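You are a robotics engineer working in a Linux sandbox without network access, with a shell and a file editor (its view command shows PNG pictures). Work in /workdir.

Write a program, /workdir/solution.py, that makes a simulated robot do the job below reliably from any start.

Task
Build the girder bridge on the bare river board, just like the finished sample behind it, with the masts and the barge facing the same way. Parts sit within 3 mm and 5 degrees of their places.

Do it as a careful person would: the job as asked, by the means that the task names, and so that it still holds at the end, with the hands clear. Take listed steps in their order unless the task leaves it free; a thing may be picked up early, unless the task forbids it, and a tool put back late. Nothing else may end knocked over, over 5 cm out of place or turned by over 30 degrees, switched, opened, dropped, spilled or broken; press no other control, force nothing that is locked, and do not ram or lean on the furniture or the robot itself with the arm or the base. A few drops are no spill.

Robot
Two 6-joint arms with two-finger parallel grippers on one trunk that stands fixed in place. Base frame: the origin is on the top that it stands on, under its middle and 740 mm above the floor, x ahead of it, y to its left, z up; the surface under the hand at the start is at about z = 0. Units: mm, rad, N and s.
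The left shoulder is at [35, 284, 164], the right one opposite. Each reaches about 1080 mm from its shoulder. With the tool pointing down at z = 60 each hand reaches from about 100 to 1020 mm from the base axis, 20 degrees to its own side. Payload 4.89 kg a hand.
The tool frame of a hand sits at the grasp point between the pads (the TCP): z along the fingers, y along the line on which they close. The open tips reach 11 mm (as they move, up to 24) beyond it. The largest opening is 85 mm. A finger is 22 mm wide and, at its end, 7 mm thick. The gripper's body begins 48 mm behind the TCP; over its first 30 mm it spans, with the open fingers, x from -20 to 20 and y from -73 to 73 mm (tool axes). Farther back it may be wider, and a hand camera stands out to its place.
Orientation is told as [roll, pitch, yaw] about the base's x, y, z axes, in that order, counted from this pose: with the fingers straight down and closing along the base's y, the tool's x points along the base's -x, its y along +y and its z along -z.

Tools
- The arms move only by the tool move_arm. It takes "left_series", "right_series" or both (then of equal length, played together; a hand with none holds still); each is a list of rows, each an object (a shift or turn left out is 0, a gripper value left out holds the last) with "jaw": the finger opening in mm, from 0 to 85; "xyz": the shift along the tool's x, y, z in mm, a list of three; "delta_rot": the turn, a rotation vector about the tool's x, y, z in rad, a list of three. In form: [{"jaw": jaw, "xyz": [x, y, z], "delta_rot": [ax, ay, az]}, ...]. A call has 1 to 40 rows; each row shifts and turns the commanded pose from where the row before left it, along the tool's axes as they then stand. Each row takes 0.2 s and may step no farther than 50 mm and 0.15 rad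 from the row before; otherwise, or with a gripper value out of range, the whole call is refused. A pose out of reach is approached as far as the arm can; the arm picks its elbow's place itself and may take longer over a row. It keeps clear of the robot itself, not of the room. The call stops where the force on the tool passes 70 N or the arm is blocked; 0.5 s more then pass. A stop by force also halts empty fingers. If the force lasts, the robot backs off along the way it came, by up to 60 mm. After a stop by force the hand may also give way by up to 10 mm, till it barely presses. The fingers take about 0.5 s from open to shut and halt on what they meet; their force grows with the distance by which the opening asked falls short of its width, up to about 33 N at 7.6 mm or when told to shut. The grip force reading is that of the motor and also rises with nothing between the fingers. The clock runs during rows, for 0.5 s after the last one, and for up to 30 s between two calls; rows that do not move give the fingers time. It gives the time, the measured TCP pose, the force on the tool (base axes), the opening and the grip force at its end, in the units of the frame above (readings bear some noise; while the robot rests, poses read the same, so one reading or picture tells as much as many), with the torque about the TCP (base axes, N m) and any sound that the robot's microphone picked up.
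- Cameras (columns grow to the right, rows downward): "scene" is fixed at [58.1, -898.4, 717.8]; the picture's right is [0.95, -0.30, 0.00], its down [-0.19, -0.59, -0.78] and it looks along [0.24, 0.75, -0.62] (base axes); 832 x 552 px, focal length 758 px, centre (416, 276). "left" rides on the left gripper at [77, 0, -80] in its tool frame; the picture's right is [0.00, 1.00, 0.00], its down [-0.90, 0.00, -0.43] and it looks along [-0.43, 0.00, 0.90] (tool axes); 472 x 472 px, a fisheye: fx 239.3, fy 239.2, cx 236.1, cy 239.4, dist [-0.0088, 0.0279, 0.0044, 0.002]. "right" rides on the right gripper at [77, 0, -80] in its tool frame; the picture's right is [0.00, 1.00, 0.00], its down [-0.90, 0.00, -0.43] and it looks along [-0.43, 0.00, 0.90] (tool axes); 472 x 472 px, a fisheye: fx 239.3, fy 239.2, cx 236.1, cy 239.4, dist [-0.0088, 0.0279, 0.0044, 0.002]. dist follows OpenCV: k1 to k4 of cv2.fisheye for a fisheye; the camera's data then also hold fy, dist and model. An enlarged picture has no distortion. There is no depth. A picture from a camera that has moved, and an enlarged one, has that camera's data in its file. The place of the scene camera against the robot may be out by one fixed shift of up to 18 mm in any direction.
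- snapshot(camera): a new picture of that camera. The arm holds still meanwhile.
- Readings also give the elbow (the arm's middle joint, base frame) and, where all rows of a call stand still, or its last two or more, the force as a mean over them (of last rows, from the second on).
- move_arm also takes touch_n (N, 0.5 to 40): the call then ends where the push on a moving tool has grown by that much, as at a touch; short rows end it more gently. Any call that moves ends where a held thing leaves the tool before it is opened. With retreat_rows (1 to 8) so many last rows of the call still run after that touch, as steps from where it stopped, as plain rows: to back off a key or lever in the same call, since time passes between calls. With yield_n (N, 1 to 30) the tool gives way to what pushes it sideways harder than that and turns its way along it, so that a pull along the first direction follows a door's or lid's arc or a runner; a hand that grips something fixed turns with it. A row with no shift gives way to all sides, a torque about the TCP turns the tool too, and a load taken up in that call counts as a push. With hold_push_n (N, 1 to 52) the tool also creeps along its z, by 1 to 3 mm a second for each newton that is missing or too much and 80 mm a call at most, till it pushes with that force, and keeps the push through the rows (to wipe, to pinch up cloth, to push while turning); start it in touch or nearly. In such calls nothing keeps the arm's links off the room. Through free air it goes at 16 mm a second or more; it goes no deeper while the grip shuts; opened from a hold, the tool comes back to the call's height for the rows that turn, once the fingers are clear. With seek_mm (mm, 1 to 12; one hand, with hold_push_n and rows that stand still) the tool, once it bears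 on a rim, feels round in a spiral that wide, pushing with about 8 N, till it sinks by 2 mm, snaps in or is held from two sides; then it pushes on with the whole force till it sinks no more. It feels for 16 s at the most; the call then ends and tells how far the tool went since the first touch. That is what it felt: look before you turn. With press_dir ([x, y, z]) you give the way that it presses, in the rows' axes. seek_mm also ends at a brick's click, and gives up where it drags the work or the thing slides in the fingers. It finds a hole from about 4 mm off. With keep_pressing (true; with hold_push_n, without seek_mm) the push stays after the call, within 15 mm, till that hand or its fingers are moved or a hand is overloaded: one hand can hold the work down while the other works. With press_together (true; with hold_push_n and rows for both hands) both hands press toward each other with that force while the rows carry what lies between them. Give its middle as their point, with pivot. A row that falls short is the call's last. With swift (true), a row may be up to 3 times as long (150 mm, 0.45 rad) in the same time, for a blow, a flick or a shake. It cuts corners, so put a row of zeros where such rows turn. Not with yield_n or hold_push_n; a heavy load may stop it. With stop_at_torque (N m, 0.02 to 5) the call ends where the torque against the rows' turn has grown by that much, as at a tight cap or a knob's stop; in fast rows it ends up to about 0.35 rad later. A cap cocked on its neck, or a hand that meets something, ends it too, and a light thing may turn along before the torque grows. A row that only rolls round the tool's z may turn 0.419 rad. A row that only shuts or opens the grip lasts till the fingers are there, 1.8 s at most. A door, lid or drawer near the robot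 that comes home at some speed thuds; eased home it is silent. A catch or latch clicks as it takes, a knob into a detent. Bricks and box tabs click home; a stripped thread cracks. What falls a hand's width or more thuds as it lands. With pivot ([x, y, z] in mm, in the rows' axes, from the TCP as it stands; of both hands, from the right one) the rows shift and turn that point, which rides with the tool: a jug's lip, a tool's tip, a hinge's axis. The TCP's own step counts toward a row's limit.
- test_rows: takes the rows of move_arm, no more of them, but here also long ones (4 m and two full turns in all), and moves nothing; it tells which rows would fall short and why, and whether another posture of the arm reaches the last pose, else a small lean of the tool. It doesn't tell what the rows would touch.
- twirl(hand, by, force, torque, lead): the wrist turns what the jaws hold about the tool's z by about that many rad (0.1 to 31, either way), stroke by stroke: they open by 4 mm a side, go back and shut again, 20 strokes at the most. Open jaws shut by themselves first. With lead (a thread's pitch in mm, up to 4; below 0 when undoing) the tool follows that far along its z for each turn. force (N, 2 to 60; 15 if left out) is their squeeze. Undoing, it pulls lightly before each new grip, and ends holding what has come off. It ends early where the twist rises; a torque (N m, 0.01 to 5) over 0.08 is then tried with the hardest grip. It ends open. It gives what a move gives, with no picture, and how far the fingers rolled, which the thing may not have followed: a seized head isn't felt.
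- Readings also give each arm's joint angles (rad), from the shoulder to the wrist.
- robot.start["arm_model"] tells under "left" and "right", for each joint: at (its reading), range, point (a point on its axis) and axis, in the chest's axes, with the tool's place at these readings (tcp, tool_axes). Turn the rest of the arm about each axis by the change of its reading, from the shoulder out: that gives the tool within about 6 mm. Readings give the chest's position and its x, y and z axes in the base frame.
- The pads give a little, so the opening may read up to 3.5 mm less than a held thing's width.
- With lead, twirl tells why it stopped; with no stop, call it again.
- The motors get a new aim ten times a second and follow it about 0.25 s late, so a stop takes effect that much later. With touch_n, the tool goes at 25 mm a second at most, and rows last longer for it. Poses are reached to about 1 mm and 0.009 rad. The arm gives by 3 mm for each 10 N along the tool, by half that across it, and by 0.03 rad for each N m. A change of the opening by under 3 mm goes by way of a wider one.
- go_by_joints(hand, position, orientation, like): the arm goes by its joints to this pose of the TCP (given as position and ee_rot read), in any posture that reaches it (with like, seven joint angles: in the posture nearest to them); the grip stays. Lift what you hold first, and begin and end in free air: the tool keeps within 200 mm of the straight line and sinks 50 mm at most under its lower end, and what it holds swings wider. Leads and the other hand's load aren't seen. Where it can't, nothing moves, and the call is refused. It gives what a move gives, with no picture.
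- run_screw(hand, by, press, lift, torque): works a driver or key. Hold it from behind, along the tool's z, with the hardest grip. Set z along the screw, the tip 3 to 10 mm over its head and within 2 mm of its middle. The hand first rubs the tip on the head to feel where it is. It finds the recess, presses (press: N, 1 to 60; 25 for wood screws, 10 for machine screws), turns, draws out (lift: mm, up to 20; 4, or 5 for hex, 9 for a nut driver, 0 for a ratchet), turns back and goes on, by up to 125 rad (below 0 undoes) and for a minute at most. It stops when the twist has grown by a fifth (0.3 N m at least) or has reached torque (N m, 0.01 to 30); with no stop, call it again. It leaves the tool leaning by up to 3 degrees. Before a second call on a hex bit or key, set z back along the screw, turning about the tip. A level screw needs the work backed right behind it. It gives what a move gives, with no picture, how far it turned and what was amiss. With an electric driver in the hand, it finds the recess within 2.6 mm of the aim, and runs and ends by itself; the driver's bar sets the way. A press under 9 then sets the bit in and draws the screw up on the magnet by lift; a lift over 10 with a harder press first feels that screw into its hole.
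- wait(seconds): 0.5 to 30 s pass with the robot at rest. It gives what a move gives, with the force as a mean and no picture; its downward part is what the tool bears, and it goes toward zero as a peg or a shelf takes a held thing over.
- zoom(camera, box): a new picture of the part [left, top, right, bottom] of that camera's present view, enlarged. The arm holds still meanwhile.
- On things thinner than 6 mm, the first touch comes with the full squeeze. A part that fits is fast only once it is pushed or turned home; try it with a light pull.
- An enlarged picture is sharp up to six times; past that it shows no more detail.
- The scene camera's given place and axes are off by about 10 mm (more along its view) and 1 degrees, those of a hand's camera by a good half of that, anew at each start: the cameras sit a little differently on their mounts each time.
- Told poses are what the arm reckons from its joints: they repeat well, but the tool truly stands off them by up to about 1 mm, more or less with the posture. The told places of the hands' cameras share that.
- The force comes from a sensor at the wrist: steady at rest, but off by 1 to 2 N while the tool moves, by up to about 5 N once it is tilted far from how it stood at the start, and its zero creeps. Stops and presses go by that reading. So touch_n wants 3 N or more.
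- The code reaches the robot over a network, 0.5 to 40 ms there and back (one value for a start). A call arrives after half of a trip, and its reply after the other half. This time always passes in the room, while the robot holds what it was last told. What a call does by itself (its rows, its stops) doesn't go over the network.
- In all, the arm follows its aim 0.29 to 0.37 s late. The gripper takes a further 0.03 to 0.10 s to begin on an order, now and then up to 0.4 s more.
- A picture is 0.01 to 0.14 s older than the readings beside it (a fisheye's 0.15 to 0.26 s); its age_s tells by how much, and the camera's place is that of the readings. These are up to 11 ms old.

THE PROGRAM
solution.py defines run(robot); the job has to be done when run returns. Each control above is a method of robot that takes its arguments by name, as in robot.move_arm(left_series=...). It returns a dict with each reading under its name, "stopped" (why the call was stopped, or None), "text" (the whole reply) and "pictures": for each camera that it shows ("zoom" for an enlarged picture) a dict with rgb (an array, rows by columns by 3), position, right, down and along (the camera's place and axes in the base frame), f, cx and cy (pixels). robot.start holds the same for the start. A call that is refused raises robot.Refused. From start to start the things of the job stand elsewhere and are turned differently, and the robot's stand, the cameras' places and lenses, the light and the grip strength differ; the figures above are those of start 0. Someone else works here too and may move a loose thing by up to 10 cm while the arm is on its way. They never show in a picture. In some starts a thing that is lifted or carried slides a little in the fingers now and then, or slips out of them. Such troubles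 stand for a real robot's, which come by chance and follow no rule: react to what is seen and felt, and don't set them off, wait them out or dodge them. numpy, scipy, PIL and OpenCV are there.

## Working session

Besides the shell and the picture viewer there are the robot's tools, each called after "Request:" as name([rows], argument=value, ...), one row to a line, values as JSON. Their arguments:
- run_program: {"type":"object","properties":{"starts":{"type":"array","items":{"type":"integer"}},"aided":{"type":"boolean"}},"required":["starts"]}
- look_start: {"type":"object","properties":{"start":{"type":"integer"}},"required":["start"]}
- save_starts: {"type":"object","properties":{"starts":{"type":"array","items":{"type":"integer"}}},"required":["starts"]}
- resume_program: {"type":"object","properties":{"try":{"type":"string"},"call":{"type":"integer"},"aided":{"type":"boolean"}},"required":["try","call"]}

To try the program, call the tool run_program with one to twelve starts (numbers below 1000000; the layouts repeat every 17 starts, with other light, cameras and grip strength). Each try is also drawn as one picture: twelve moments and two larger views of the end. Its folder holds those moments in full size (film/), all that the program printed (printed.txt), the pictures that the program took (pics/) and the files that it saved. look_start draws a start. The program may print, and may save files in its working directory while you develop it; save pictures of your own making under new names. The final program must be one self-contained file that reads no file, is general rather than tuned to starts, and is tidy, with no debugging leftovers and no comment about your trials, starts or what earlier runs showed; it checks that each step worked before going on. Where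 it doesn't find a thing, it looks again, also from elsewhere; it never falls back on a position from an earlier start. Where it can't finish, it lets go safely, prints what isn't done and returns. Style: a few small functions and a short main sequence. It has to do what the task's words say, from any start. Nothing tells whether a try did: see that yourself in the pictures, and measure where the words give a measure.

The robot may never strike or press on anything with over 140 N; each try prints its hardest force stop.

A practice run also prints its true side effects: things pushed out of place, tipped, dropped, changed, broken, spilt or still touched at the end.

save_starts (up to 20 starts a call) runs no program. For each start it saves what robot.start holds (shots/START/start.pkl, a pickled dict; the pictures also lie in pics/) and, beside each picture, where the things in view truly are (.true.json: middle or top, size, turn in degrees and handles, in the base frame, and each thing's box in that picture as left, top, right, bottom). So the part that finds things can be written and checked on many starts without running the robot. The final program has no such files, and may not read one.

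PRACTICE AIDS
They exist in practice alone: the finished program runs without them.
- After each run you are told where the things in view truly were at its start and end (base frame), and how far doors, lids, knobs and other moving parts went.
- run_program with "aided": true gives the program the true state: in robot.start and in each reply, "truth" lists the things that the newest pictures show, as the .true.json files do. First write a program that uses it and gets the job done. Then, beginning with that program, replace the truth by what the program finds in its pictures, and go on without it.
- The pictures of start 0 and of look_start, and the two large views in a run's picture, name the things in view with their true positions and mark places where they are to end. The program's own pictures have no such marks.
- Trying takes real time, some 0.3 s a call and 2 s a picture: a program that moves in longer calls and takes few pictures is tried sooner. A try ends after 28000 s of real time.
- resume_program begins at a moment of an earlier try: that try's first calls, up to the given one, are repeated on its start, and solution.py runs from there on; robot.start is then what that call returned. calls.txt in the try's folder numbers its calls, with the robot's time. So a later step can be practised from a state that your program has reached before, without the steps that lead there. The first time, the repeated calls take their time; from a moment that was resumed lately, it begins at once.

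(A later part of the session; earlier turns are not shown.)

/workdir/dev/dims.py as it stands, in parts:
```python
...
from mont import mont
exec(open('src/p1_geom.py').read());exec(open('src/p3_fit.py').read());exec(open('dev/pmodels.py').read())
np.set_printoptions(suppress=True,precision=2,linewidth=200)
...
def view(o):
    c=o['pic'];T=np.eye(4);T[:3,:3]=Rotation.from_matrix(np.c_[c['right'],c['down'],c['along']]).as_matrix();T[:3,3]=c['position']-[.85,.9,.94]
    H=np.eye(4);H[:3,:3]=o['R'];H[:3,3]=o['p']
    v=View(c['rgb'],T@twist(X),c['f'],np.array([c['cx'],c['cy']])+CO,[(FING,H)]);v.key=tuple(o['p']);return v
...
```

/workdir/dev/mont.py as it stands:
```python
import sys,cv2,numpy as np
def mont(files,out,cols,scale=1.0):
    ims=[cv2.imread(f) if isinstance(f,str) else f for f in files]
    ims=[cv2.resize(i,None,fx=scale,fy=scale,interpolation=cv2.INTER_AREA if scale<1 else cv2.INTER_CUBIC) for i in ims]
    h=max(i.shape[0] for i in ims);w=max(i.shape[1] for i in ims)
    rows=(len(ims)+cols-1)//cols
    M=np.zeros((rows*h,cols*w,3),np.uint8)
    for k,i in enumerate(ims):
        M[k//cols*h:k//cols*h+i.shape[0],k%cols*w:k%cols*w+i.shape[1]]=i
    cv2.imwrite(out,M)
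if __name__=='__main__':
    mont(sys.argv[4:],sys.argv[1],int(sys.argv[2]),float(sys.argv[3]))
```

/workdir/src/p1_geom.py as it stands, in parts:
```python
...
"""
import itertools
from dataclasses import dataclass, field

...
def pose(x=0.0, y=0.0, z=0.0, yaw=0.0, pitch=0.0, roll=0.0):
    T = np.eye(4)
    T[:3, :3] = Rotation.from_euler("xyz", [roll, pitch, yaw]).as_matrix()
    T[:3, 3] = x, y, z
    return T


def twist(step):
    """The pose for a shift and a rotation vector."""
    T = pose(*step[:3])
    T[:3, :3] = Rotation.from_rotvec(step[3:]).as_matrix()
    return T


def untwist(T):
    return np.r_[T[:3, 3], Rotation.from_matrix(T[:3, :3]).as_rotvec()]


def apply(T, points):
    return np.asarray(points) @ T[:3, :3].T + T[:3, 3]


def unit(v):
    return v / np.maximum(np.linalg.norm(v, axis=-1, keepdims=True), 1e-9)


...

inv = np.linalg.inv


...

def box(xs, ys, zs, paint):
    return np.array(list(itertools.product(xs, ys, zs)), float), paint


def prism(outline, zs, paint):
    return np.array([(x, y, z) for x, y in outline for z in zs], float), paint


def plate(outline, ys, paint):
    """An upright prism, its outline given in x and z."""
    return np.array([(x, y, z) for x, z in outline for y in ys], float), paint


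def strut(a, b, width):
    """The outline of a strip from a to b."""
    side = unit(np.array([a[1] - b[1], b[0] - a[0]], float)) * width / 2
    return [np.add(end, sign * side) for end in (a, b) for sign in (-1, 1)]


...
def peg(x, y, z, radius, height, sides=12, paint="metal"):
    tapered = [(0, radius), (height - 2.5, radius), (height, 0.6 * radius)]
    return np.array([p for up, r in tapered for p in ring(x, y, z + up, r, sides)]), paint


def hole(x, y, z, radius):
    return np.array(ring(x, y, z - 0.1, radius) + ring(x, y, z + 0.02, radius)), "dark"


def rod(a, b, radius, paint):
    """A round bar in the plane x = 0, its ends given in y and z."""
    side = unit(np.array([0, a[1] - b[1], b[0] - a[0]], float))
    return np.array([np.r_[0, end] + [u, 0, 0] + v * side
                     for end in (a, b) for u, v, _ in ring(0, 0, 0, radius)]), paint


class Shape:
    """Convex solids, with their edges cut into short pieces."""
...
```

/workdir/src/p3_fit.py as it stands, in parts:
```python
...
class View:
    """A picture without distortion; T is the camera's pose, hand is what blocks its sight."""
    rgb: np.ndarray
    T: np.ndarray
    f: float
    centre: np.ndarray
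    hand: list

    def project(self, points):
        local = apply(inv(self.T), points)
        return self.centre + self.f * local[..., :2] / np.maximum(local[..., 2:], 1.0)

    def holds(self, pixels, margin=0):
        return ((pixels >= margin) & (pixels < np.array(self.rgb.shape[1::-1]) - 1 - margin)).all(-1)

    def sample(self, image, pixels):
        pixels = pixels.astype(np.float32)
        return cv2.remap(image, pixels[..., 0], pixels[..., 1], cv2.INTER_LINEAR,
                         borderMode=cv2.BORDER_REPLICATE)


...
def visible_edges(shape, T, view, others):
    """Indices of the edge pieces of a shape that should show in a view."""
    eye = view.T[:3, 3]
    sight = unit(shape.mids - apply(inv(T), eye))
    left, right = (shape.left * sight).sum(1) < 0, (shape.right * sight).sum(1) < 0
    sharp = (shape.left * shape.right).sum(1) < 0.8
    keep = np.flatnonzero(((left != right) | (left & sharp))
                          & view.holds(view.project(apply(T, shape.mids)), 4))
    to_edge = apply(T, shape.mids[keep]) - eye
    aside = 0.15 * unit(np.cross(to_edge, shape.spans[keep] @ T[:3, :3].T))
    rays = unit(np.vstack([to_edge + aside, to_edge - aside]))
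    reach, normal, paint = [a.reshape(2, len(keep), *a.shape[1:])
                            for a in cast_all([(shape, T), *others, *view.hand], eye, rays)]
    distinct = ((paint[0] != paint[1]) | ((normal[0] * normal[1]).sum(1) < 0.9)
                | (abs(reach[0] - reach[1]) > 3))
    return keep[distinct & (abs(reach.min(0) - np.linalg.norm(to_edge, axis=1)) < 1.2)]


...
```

View /tmp/m.png

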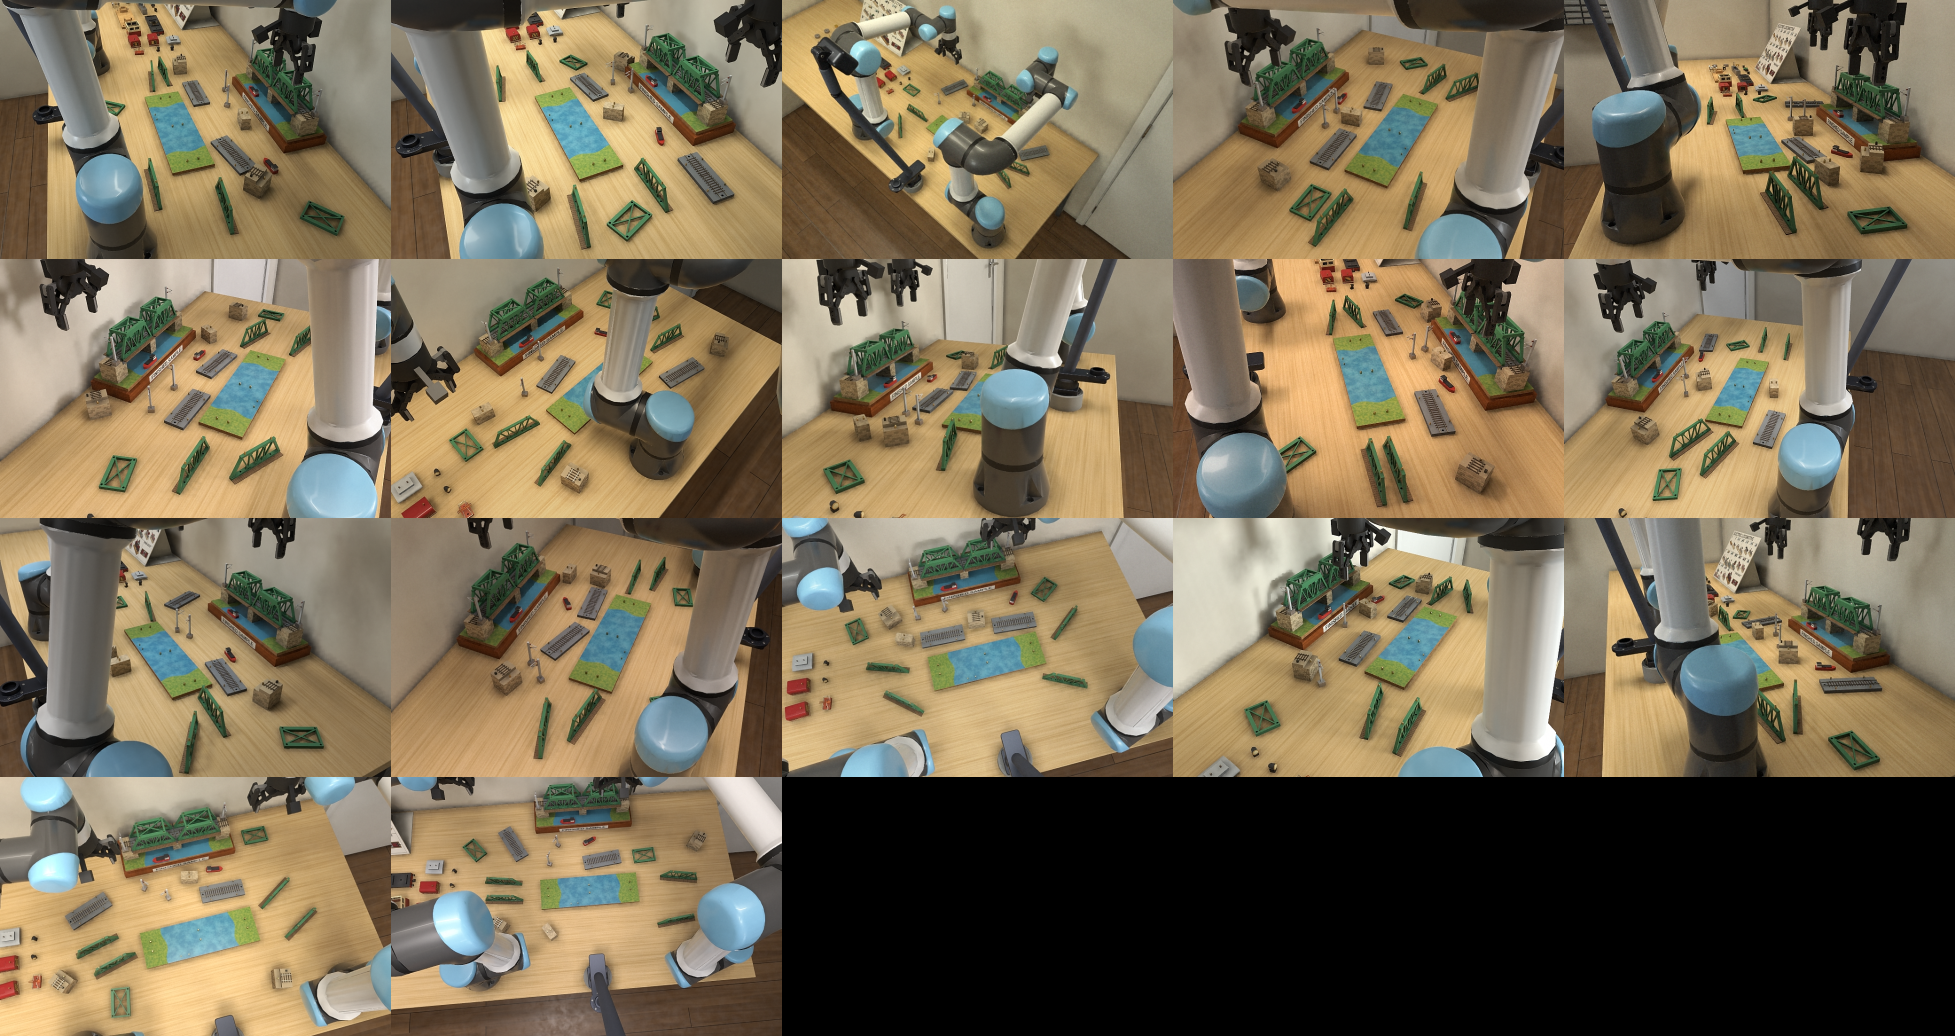

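```bash
cd /workdir; python - <<'E'
s=open('src/p1_geom.py').read()
s=s.replace("tapered = [(0, radius), (height - 2.5, radius), (height, 0.6 * radius)]","tapered = [(0, radius), (height - 1.4, radius), (height, 0.65 * radius)]")
s=s.replace("import itertools\n","import functools\nimport itertools\n")
s=s.replace('''inv = np.linalg.inv
''','''def wrap(angle):
    return (angle + np.pi) % (2 * np.pi) - np.pi


inv = np.linalg.inv
''')
s=s.replace('''def box(xs, ys, zs, paint):''','''def both(half):
    return -half, half


def box(xs, ys, zs, paint):''')
open('src/p1_geom.py','w').write(s)
E
cat > src/p2_kit.py <<'E'

# ---------------------------------------------------------------- the kit

@dataclass(eq=False)
class Kind:
    """A sort of part, with its origin in its underside.

    holes: x and y of the holes that take pegs.  grips: x and z of the fingertips, the yaw of
    the hand and the width held.  yaws: the turns that leave the part as it is.
    """
    name: str
    shape: Shape
    holes: list = ()
    grips: list = ()
    yaws: tuple = (0.0,)


def track(xs, z, ties):
    return ([box((x - 1.4, x + 1.4), both(13.6), (z, z + 0.7), "brown") for x in ties]
            + [box(xs, (y - 0.67, y + 0.67), (z + 0.7, z + 2.6), "metal") for y in both(8.78)])


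def half_truss(s):
    """The bars, gussets, peg and hole on one side of a girder's middle."""
    bars = [((23, 7), (23, 57), 2.4, 1.8), ((0, 5), (22.8, 58), 2.8, 1.8),
            ((22.6, 5), (47, 58), 2.8, 1.8), ((71.3, 4), (46, 58), 5.3, 3.4)]
    gussets = [((8, 8), (5, 14)), ((7, 56.4), (5, 51))]
    return ([plate(np.multiply(strut(a, b, width), (s, 1)), both(half), "green")
             for a, b, width, half in bars]
            + [plate([(23 * s + x, z) for half, z in rows for x in both(half)], both(2.3), "green")
               for rows in gussets]
            + [peg(38 * s, 0, 62, 1.9, 7), hole(45 * s, 0, 8, 2.3)])


BOARD = Kind("river board", Shape(
    [box(both(189.9), both(59.7), (0, 12), "river")]
    + [peg(x, y, 12, 2.9, 8) for x in (-160, 0, 160) for y in (-10, 22)]
    + [peg(x, -48, 12, 1.8, 6) for x in (-75, -49)]))
PIER = Kind("pier", Shape(
    [box(both(14.3), both(28.3), (0, 44), "stone")] + [peg(x, 0, 44, 2.5, 8) for x in both(7.5)]),
    holes=[(0, -16), (0, 16)], grips=[(0, 22, 0, 56.6), (0, 22, np.pi / 2, 28.6)], yaws=(0, np.pi))
ABUTMENT = Kind("abutment", Shape(
    [box(both(24.2), both(28.25), (0, 44), "stone"), box((-8, 24), both(28), (44, 54), "stone"),
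     peg(-16.5, 0, 44, 2.5, 8), peg(10, 21, 54, 3.54, 8, 4, "dark")]
    + track((-8, 24), 54, -5.5 + 6.92 * np.arange(5))),
    holes=[(0, -16), (0, 16)], grips=[(0, 26, 0, 56.5), (0, 24, np.pi / 2, 48.4)])
DECK = Kind("deck", Shape(
    [box(both(75), both(29), (0, 10), "grey")] + [hole(x, 0, 10, 2.8) for x in both(68)]
    + [peg(x, y, 10, 1.95, 7) for x in both(45) for y in both(24.5)]
    + track(both(75), 10, [x for i in range(9) for x in both(2.5 + 6.93 * i)])),
    holes=[(-68, 0), (68, 0)], grips=[(x, 2.5, 0, 58) for x in (0, -22, 22)], yaws=(0, np.pi))
GIRDER = Kind("girder", Shape(
    [box(both(73), both(4.5), (0, 8), "green"), box(both(50), both(3.5), (56.4, 62), "green"),
     box(both(70.6), (-16, -4.5), (0, 2.7), "brown"), box(both(1.2), both(1.8), (7, 57), "green")]
    + half_truss(-1) + half_truss(1)),
    holes=[(-45, 0), (45, 0)], grips=[(x, 48, 0, 7) for x in (0, -18, 18)])
BRACE = Kind("brace", Shape(
    [box(both(44), (20 * s, 29 * s), (0, 9), "green") for s in both(1)]
    + [box((39 * s, 44 * s), both(20), (0, 9), "green") for s in both(1)]
    + [prism(strut((-38.7, -y), (38.7, y), 3), (5, 8), "green") for y in both(21.5)]
    + [hole(x, y, 9, 2.5) for x in both(38) for y in both(24.5)]),
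    holes=[(x, y) for x in both(38) for y in both(24.5)],
    grips=[(x, 2.5, 0, 58) for x in (0, -18, 18)], yaws=(0, np.pi))
MAST = Kind("mast", Shape(
    [box(both(9), both(7), (0, 13), "grey"), box(both(2.5), both(2.5), (13, 86), "grey"),
     rod((0, 82.4), (-25.2, 78), 0.8, "grey"), rod((0, 65), (-25.2, 78), 0.8, "grey"),
     rod((-4, 81.7), (-8, 81), 1.6, "red"), rod((-4, 67.1), (-8, 69.1), 1.6, "red")]),
    holes=[(0, 0)], grips=[(0, 50, np.pi / 2, 5)])
BARGE = Kind("barge", Shape(
    [prism([(31.6, 0)] + [(x, y) for x, half in ((-28.3, 6), (-25.2, 9), (19.3, 9), (27.3, 5))
                          for y in both(half)], (0, 9), "red"),
     box((-10.7, 18.6), both(6.4), (9, 11.7), "dark"), box((-24.3, -10.7), both(6.5), (9, 18), "grey"),
     box((-24.8, -10.2), both(7.2), (18, 19.2), "dark")]),
    holes=[(-13, 0), (13, 0)], grips=[(x, 2.5, 0, 18) for x in (0, -10)])


@dataclass(eq=False)
class Part:
    """A thing in the room; seat is its pose on the board, supports are the parts under it."""
    kind: Kind
    T: np.ndarray = None
    seat: np.ndarray = None
    supports: list = ()


def design(board):
    """The places of the bridge's parts, in the order of building."""
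    def place(kind, on, offset, *supports):
        return Part(kind, None, on.seat @ offset, supports or [on])

    barge, pier = place(BARGE, board, pose(-62, -48, 12, np.pi)), place(PIER, board, pose(0, 6, 12))
    abutments = [place(ABUTMENT, board, pose(x, 6, 12, yaw)) for x, yaw in ((160, 0), (-160, np.pi))]
    decks = [place(DECK, end, pose(-84.5, 0, 44), end, pier) for end in abutments]
    spans = [[place(GIRDER, deck, pose(0, y, 10, yaw)) for y, yaw in ((-24.5, 0), (24.5, np.pi))]
             for deck in decks]
    braces = [place(BRACE, deck, pose(z=72), *span) for deck, span in zip(decks, spans)]
    masts = [place(MAST, end, pose(10, 21, 54)) for end in abutments]
    return [barge, pier, *abutments, *decks, *spans[0], *spans[1], *braces, *masts]

E
cat > src/p4_hand.py <<'E'

# ---------------------------------------------------------------- the hands

DOWN = np.diag([-1.0, 1, -1, 1])
WIDE_OPEN = 85.0


class Trouble(Exception):
    """A step did not work."""


def tip_length(width):
    """How far the fingertips reach beyond the TCP at an opening."""
    return np.sqrt(57.15 ** 2 - (width / 2 - 4.9) ** 2) - 32.6


def finger_boxes(width):
    tip = tip_length(width)
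    links = [(11, 7.5, 38, 0), (7.5, 14, 44, 6), (18, 33, 60, 40)]
    return [box(both(x), (s * width / 2, s * (width / 2 + y)), (tip - back, tip - front), "hand")
            for x, y, back, front in links for s in both(1)] + [
        box(both(22), both(73), (-80, -50), "hand")]


@functools.cache
def fingers(width):
    return Shape(finger_boxes(width), piece=100)


class Hand:
    """One arm: T is its TCP's pose, mount the pose of its camera in the tool frame."""

    def __init__(self, robot, side):
        self.robot, self.side = robot, side
        self.base = np.add(robot.start["chest position"], robot.start["arm_model"][side]["point"][0])
        self.outward = np.sign(self.base[1])
        self.read(robot.start)
        self.lens = robot.start["pictures"][side]
        self.mount = inv(self.T) @ camera_pose(self.lens)
        self.told_axes = self.mount[:3, :3].copy()

    def read(self, reply):
        self.T = pose(*reply[self.side + "_position"], *reply[self.side + "_ee_rot"][::-1]) @ DOWN
        self.force = np.array(reply[self.side + "_force"])
        self.width = reply[self.side + "_width"]

    def heading(self, wrist):
        """The direction of the arm's plane for a place of the wrist."""
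        x, y = wrist[:2] - self.base[:2]
        return np.arctan2(y, x) + self.outward * np.arcsin(min(134 / np.hypot(x, y), 1))

    def reaches(self, T):
        wrist = apply(T, (0, 0, -242))
        across = pose(yaw=self.heading(wrist))[:3, 1]
        ahead = unit(np.cross(T[:3, 2], across))
        span = wrist - 100 * ahead + 134 * self.outward * across - self.base
        spin = np.arctan2(ahead @ T[:3, 1], -ahead @ T[:3, 0])
        return (np.linalg.norm((wrist - self.base)[:2]) > 235 and np.linalg.norm(span) < 803
                and abs(spin) < 2.95)

    def arc(self, start, goal):
        """Poses that swing round the arm's base from start to goal, within the wrist's range."""
        def polar(T):
            x, y = T[:2, 3] - self.base[:2]
            roll, pitch, yaw = Rotation.from_matrix((T @ DOWN)[:3, :3]).as_euler("xyz")
            return np.array([np.hypot(x, y), np.arctan2(y, x), T[2, 3],
                             wrap(yaw - self.heading(T[:3, 3])), pitch, roll])

        a, b = polar(start), polar(goal)
        poses = []
        for radius, bearing, z, spin, pitch, roll in np.linspace(
                a, b, 2 + int(np.max(abs(b - a) * [0.025, 9, 0.025, 9, 9, 9]))):
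            x, y = self.base[:2] + radius * np.array([np.cos(bearing), np.sin(bearing)])
            poses.append(pose(x, y, z, spin + self.heading(np.array([x, y])), pitch, roll) @ DOWN)
        return poses

    def rows(self, poses, step=45):
        """The rows that lead along straight lines through poses."""
        rows = []
        for start, goal in zip([self.T, *poses], poses):
            shift, turn = np.split(untwist(inv(start) @ goal), 2)
            count = int(max(np.linalg.norm(shift) / step, np.linalg.norm(turn) / 0.14)) + 1
            rows += [{"xyz": Rotation.from_rotvec(-turn * i / count).apply(shift / count).tolist(),
                      "delta_rot": (turn / count).tolist()} for i in range(count)]
        return rows

    def move(self, *poses, jaw=None, step=45, **options):
        """Go through poses and come to rest; tells why the arm stopped early, if it did."""
        rows = self.rows(poses, step) + [{"xyz": [0, 0, 0]}] * 3
        if jaw is not None:
            rows[0] = {**rows[0], "jaw": float(jaw)}
        for first in range(0, len(rows), 40):
            reply = self.robot.move_arm(**{self.side + "_series": rows[first:first + 40]}, **options)
            self.read(reply)
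            if reply["stopped"]:
                return reply["stopped"]

    def pixels(self, points):
        """Where points show in the fisheye picture."""
        local = apply(inv(self.T @ self.mount), points)
        off_axis = np.arctan2(np.linalg.norm(local[:, :2], axis=1, keepdims=True), local[:, 2:])
        bent = off_axis * np.polyval([*self.lens["dist"][::-1], 1], off_axis ** 2)
        return self.lens["f"] * bent * unit(local[:, :2]) + [self.lens["cx"], self.lens["cy"]]

    def look(self, points):
        """An enlarged picture that shows the points."""
        pixels = self.pixels(points)
        full = min(self.lens["rgb"].shape[:2])
        size = np.clip(np.ptp(pixels, axis=0).max(), full / 6, full - 1)
        corner = np.clip((pixels.min(0) + pixels.max(0) - size) / 2, 0, full - size)
        box = [int(v) for v in (*corner, *(corner + size))]
        picture = self.robot.zoom(camera=self.side, box=box)["pictures"]["zoom"]
        tool = self.T.copy()
        tool[:3, :3] = camera_pose(picture)[:3, :3] @ self.told_axes.T
        return View(picture["rgb"], picture["f"], np.array([picture["cx"], picture["cy"]]) - 0.5,
                    self, tool, fingers(round(self.width)))


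def camera_pose(picture):
    axes = np.transpose([picture[name] for name in ("right", "down", "along")])
    return twist(np.r_[picture["position"], Rotation.from_matrix(axes).as_rotvec()])

E
python - <<'E'
s=open('/workdir/src/p3_fit.py').read()
s=s.replace('''    """A picture without distortion; T is the camera's pose, hand is what blocks its sight."""
    rgb: np.ndarray
    T: np.ndarray
    f: float
    centre: np.ndarray
    hand: list
''','''    """A picture without distortion, taken by a hand with its TCP at tool."""
    rgb: np.ndarray
    f: float
    centre: np.ndarray
    hand: "Hand"
    tool: np.ndarray
    fingers: Shape

    @property
    def T(self):
        return self.tool @ self.hand.mount
''').replace("[(shape, T), *others, *view.hand]","[(shape, T), *others, (view.fingers, view.tool)]")
open('/workdir/src/p3_fit.py','w').write('\n'+s.lstrip('\n'))
E
cat > dev/hooks.py <<'E'


# ---- dev hooks
import pickle as _pk, time as _tm
np.set_printoptions(suppress=True, precision=2, linewidth=200)
_LOG = []
_look = Hand.look
def _logged_look(self, points):
    import sys
    v = _look(self, points)
    _LOG.append(dict(side=self.side, f=v.f, centre=v.centre, tool=v.tool, width=self.width, mount=self.mount.copy(), who=sys._getframe(1).f_code.co_name))
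    _pk.dump(_LOG, open('views.pkl', 'wb'))
    return v
Hand.look = _logged_look
E
cat > dev/rec1.py <<'E'

def run(robot):
    hands = [Hand(robot, s) for s in ('left', 'right')]
    def go(h, goal):
        up = h.T.copy(); up[2, 3] = max(up[2, 3], goal[2, 3]); over = goal.copy(); over[2, 3] = up[2, 3]
        s = h.move(*h.arc(up, over), goal)
        print(h.side, s, h.T[:3, 3], h.reaches(goal))
    def park(h):
        go(h, pose(*h.base[:2], 400, h.outward * 2.4) @ pose(400, 0, 0, h.outward * 0.35) @ DOWN)
    park(hands[1])
    for h, ys in zip(hands, ((560, 280, 0), (-280, -560, -840))):
        for y in ys:
            go(h, pose(400, y, 400) @ DOWN)
            for x in (240, 480):
                h.look(box((x - 190, x + 190), (y - 190, y + 190), (0,), '')[0])
        if h is hands[0]: park(h)
E
cat > dev/build.sh <<'E'
#!/bin/bash
# build.sh main-file [nohooks]
cd /workdir
cat src/p1_geom.py src/p2_kit.py src/p3*.py src/p4*.py > solution.py
for f in "$@"; do cat $f >> solution.py; done
python -c "import ast;ast.parse(open('solution.py').read())" && wc -l solution.py
E
chmod +x dev/build.sh; dev/build.sh dev/rec1.py dev/hooks.py; python -c "
import time;t=time.time();import solution;print(time.time()-t)"
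```

```text
491 solution.py
0.3992044925689697
```

Request:
run_program(starts=[0,6])

```text
start 0: the program ran to its end; ended at 52 s after 22 calls; force stops 0; side effects: none; picture: runs/008_start0/film.png
truly, at the start (base frame, mm): stone pier middle [489.0, -89.0, 26.0], turned 169.0 degrees; red barge middle [484.0, -284.0, 10.0], turned 96.0 degrees; stone abutment middle [416.0, -344.0, 31.0], turned 125.0 degrees; track deck middle [404.0, -213.0, 9.0], turned -78.0 degrees; green top brace middle [523.0, -478.0, 5.0], turned 129.0 degrees; catenary mast middle [469.0, 11.0, 43.0], turned -46.0 degrees; green side girder middle [159.0, -267.0, 35.0], turned -91.0 degrees; green side girder middle [316.0, -384.0, 35.0], turned 84.0 degrees; stone abutment middle [388.0, 296.0, 31.0], turned -8.0 degrees; track deck middle [398.0, 122.0, 9.0], turned -91.0 degrees; green top brace middle [96.0, 121.0, 5.0], turned -37.0 degrees; catenary mast middle [504.0, 101.0, 43.0], turned 1.0 degrees; green side girder middle [267.0, 251.0, 35.0], turned -99.0 degrees; green side girder middle [322.0, 271.0, 35.0], turned 91.0 degrees; river board middle [279.0, -50.0, 10.0], turned -90.0 degrees; black headlamp middle [406.0, 477.0, 10.0], turned 160.0 degrees
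truly, at the end (base frame, mm): stone pier middle [489.0, -89.0, 26.0], turned 169.0 degrees; red barge middle [484.0, -284.0, 10.0], turned 96.0 degrees; stone abutment middle [416.0, -344.0, 31.0], turned 125.0 degrees; track deck middle [404.0, -213.0, 9.0], turned -78.0 degrees; green top brace middle [523.0, -478.0, 5.0], turned 129.0 degrees; catenary mast middle [469.0, 11.0, 43.0], turned -46.0 degrees; green side girder middle [159.0, -267.0, 35.0], turned -91.0 degrees; green side girder middle [316.0, -384.0, 35.0], turned 84.0 degrees; stone abutment middle [388.0, 296.0, 31.0], turned -8.0 degrees; track deck middle [398.0, 122.0, 9.0], turned -91.0 degrees; green top brace middle [96.0, 121.0, 5.0], turned -37.0 degrees; catenary mast middle [504.0, 101.0, 43.0], turned 1.0 degrees; green side girder middle [267.0, 251.0, 35.0], turned -99.0 degrees; green side girder middle [322.0, 271.0, 35.0], turned 91.0 degrees
right None [-234.5 -690.3  400.2] True
left None [399.9 559.9 400. ] True
left None [400.5 280.2 400.9] True
left None [400.6   0.3 401.1] True
left None [-239.3  686.5  399.5] True
right None [ 400.8 -282.   402. ] True
right None [ 399.3 -559.1  400.3] True
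right None [ 399.2 -840.3  400.1] True

start 6: the program ran to its end; ended at 48 s after 21 calls; force stops 0; side effects: none; picture: runs/008_start6/film.png
truly, at the start (base frame, mm): stone pier middle [507.0, -169.0, 26.0], turned -13.0 degrees; red barge middle [483.0, -679.0, 10.0], turned -156.0 degrees; stone abutment middle [141.0, -899.0, 31.0], turned 25.0 degrees; track deck middle [173.0, -722.0, 9.0], turned 76.0 degrees; green top brace middle [596.0, -836.0, 5.0], turned -70.0 degrees; catenary mast middle [557.0, -434.0, 43.0], turned 178.0 degrees; green side girder middle [288.0, -804.0, 35.0], turned -102.0 degrees; green side girder middle [413.0, -826.0, 35.0], turned 76.0 degrees; stone abutment middle [172.0, -210.0, 31.0], turned 103.0 degrees; track deck middle [471.0, -433.0, 9.0], turned -76.0 degrees; green top brace middle [470.0, -76.0, 5.0], turned -4.0 degrees; catenary mast middle [477.0, -300.0, 43.0], turned -142.0 degrees; green side girder middle [250.0, -206.0, 35.0], turned 100.0 degrees; green side girder middle [396.0, -198.0, 35.0], turned 77.0 degrees; black headlamp middle [396.0, 35.0, 10.0], turned -160.0 degrees; black headlamp middle [456.0, 27.0, 10.0], turned 160.0 degrees
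truly, at the end (base frame, mm): stone pier middle [507.0, -169.0, 26.0], turned -13.0 degrees; red barge middle [483.0, -679.0, 10.0], turned -156.0 degrees; stone abutment middle [141.0, -899.0, 31.0], turned 25.0 degrees; track deck middle [173.0, -722.0, 9.0], turned 76.0 degrees; green top brace middle [596.0, -836.0, 5.0], turned -70.0 degrees; catenary mast middle [557.0, -434.0, 43.0], turned 178.0 degrees; green side girder middle [288.0, -804.0, 35.0], turned -102.0 degrees; green side girder middle [413.0, -826.0, 35.0], turned 76.0 degrees; stone abutment middle [172.0, -210.0, 31.0], turned 103.0 degrees; track deck middle [471.0, -433.0, 9.0], turned -76.0 degrees; green top brace middle [470.0, -76.0, 5.0], turned -4.0 degrees; catenary mast middle [477.0, -300.0, 43.0], turned -142.0 degrees; green side girder middle [250.0, -206.0, 35.0], turned 100.0 degrees; green side girder middle [396.0, -198.0, 35.0], turned 77.0 degrees
right None [-235.2 -689.9  400.5] True
left None [399.6 559.4 399.6] True
left None [400.9 280.5 400.7] True
left None [400.7   0.  400. ] True
left None [-236.7  688.5  397.4] True
right None [ 399.5 -280.7  400.2] True
right None [ 400.7 -560.1  399.8] True
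right None [ 400.3 -840.1  399.5] True
```

```bash
cd /workdir; ls runs/008_start6 runs/008_start6/pics | head -50; python dev/mont.py /tmp/m.png 6 0.66 runs/008_start0/pics/*_zoom.png runs/008_start6/pics/*_zoom.png
```

```text
runs/008_start6:
calls.txt
film
film.png
pics
printed.txt
solution.py
views.pkl

runs/008_start6/pics:
000_left.json
000_left.png
000_right.json
000_right.png
000_scene.json
000_scene.png
005_zoom.json
005_zoom.png
006_zoom.json
006_zoom.png
008_zoom.json
008_zoom.png
009_zoom.json
009_zoom.png
012_zoom.json
012_zoom.png
013_zoom.json
013_zoom.png
020_zoom.json
020_zoom.png
021_zoom.json
021_zoom.png
023_zoom.json
023_zoom.png
024_zoom.json
024_zoom.png
027_zoom.json
027_zoom.png
028_zoom.json
028_zoom.png
```

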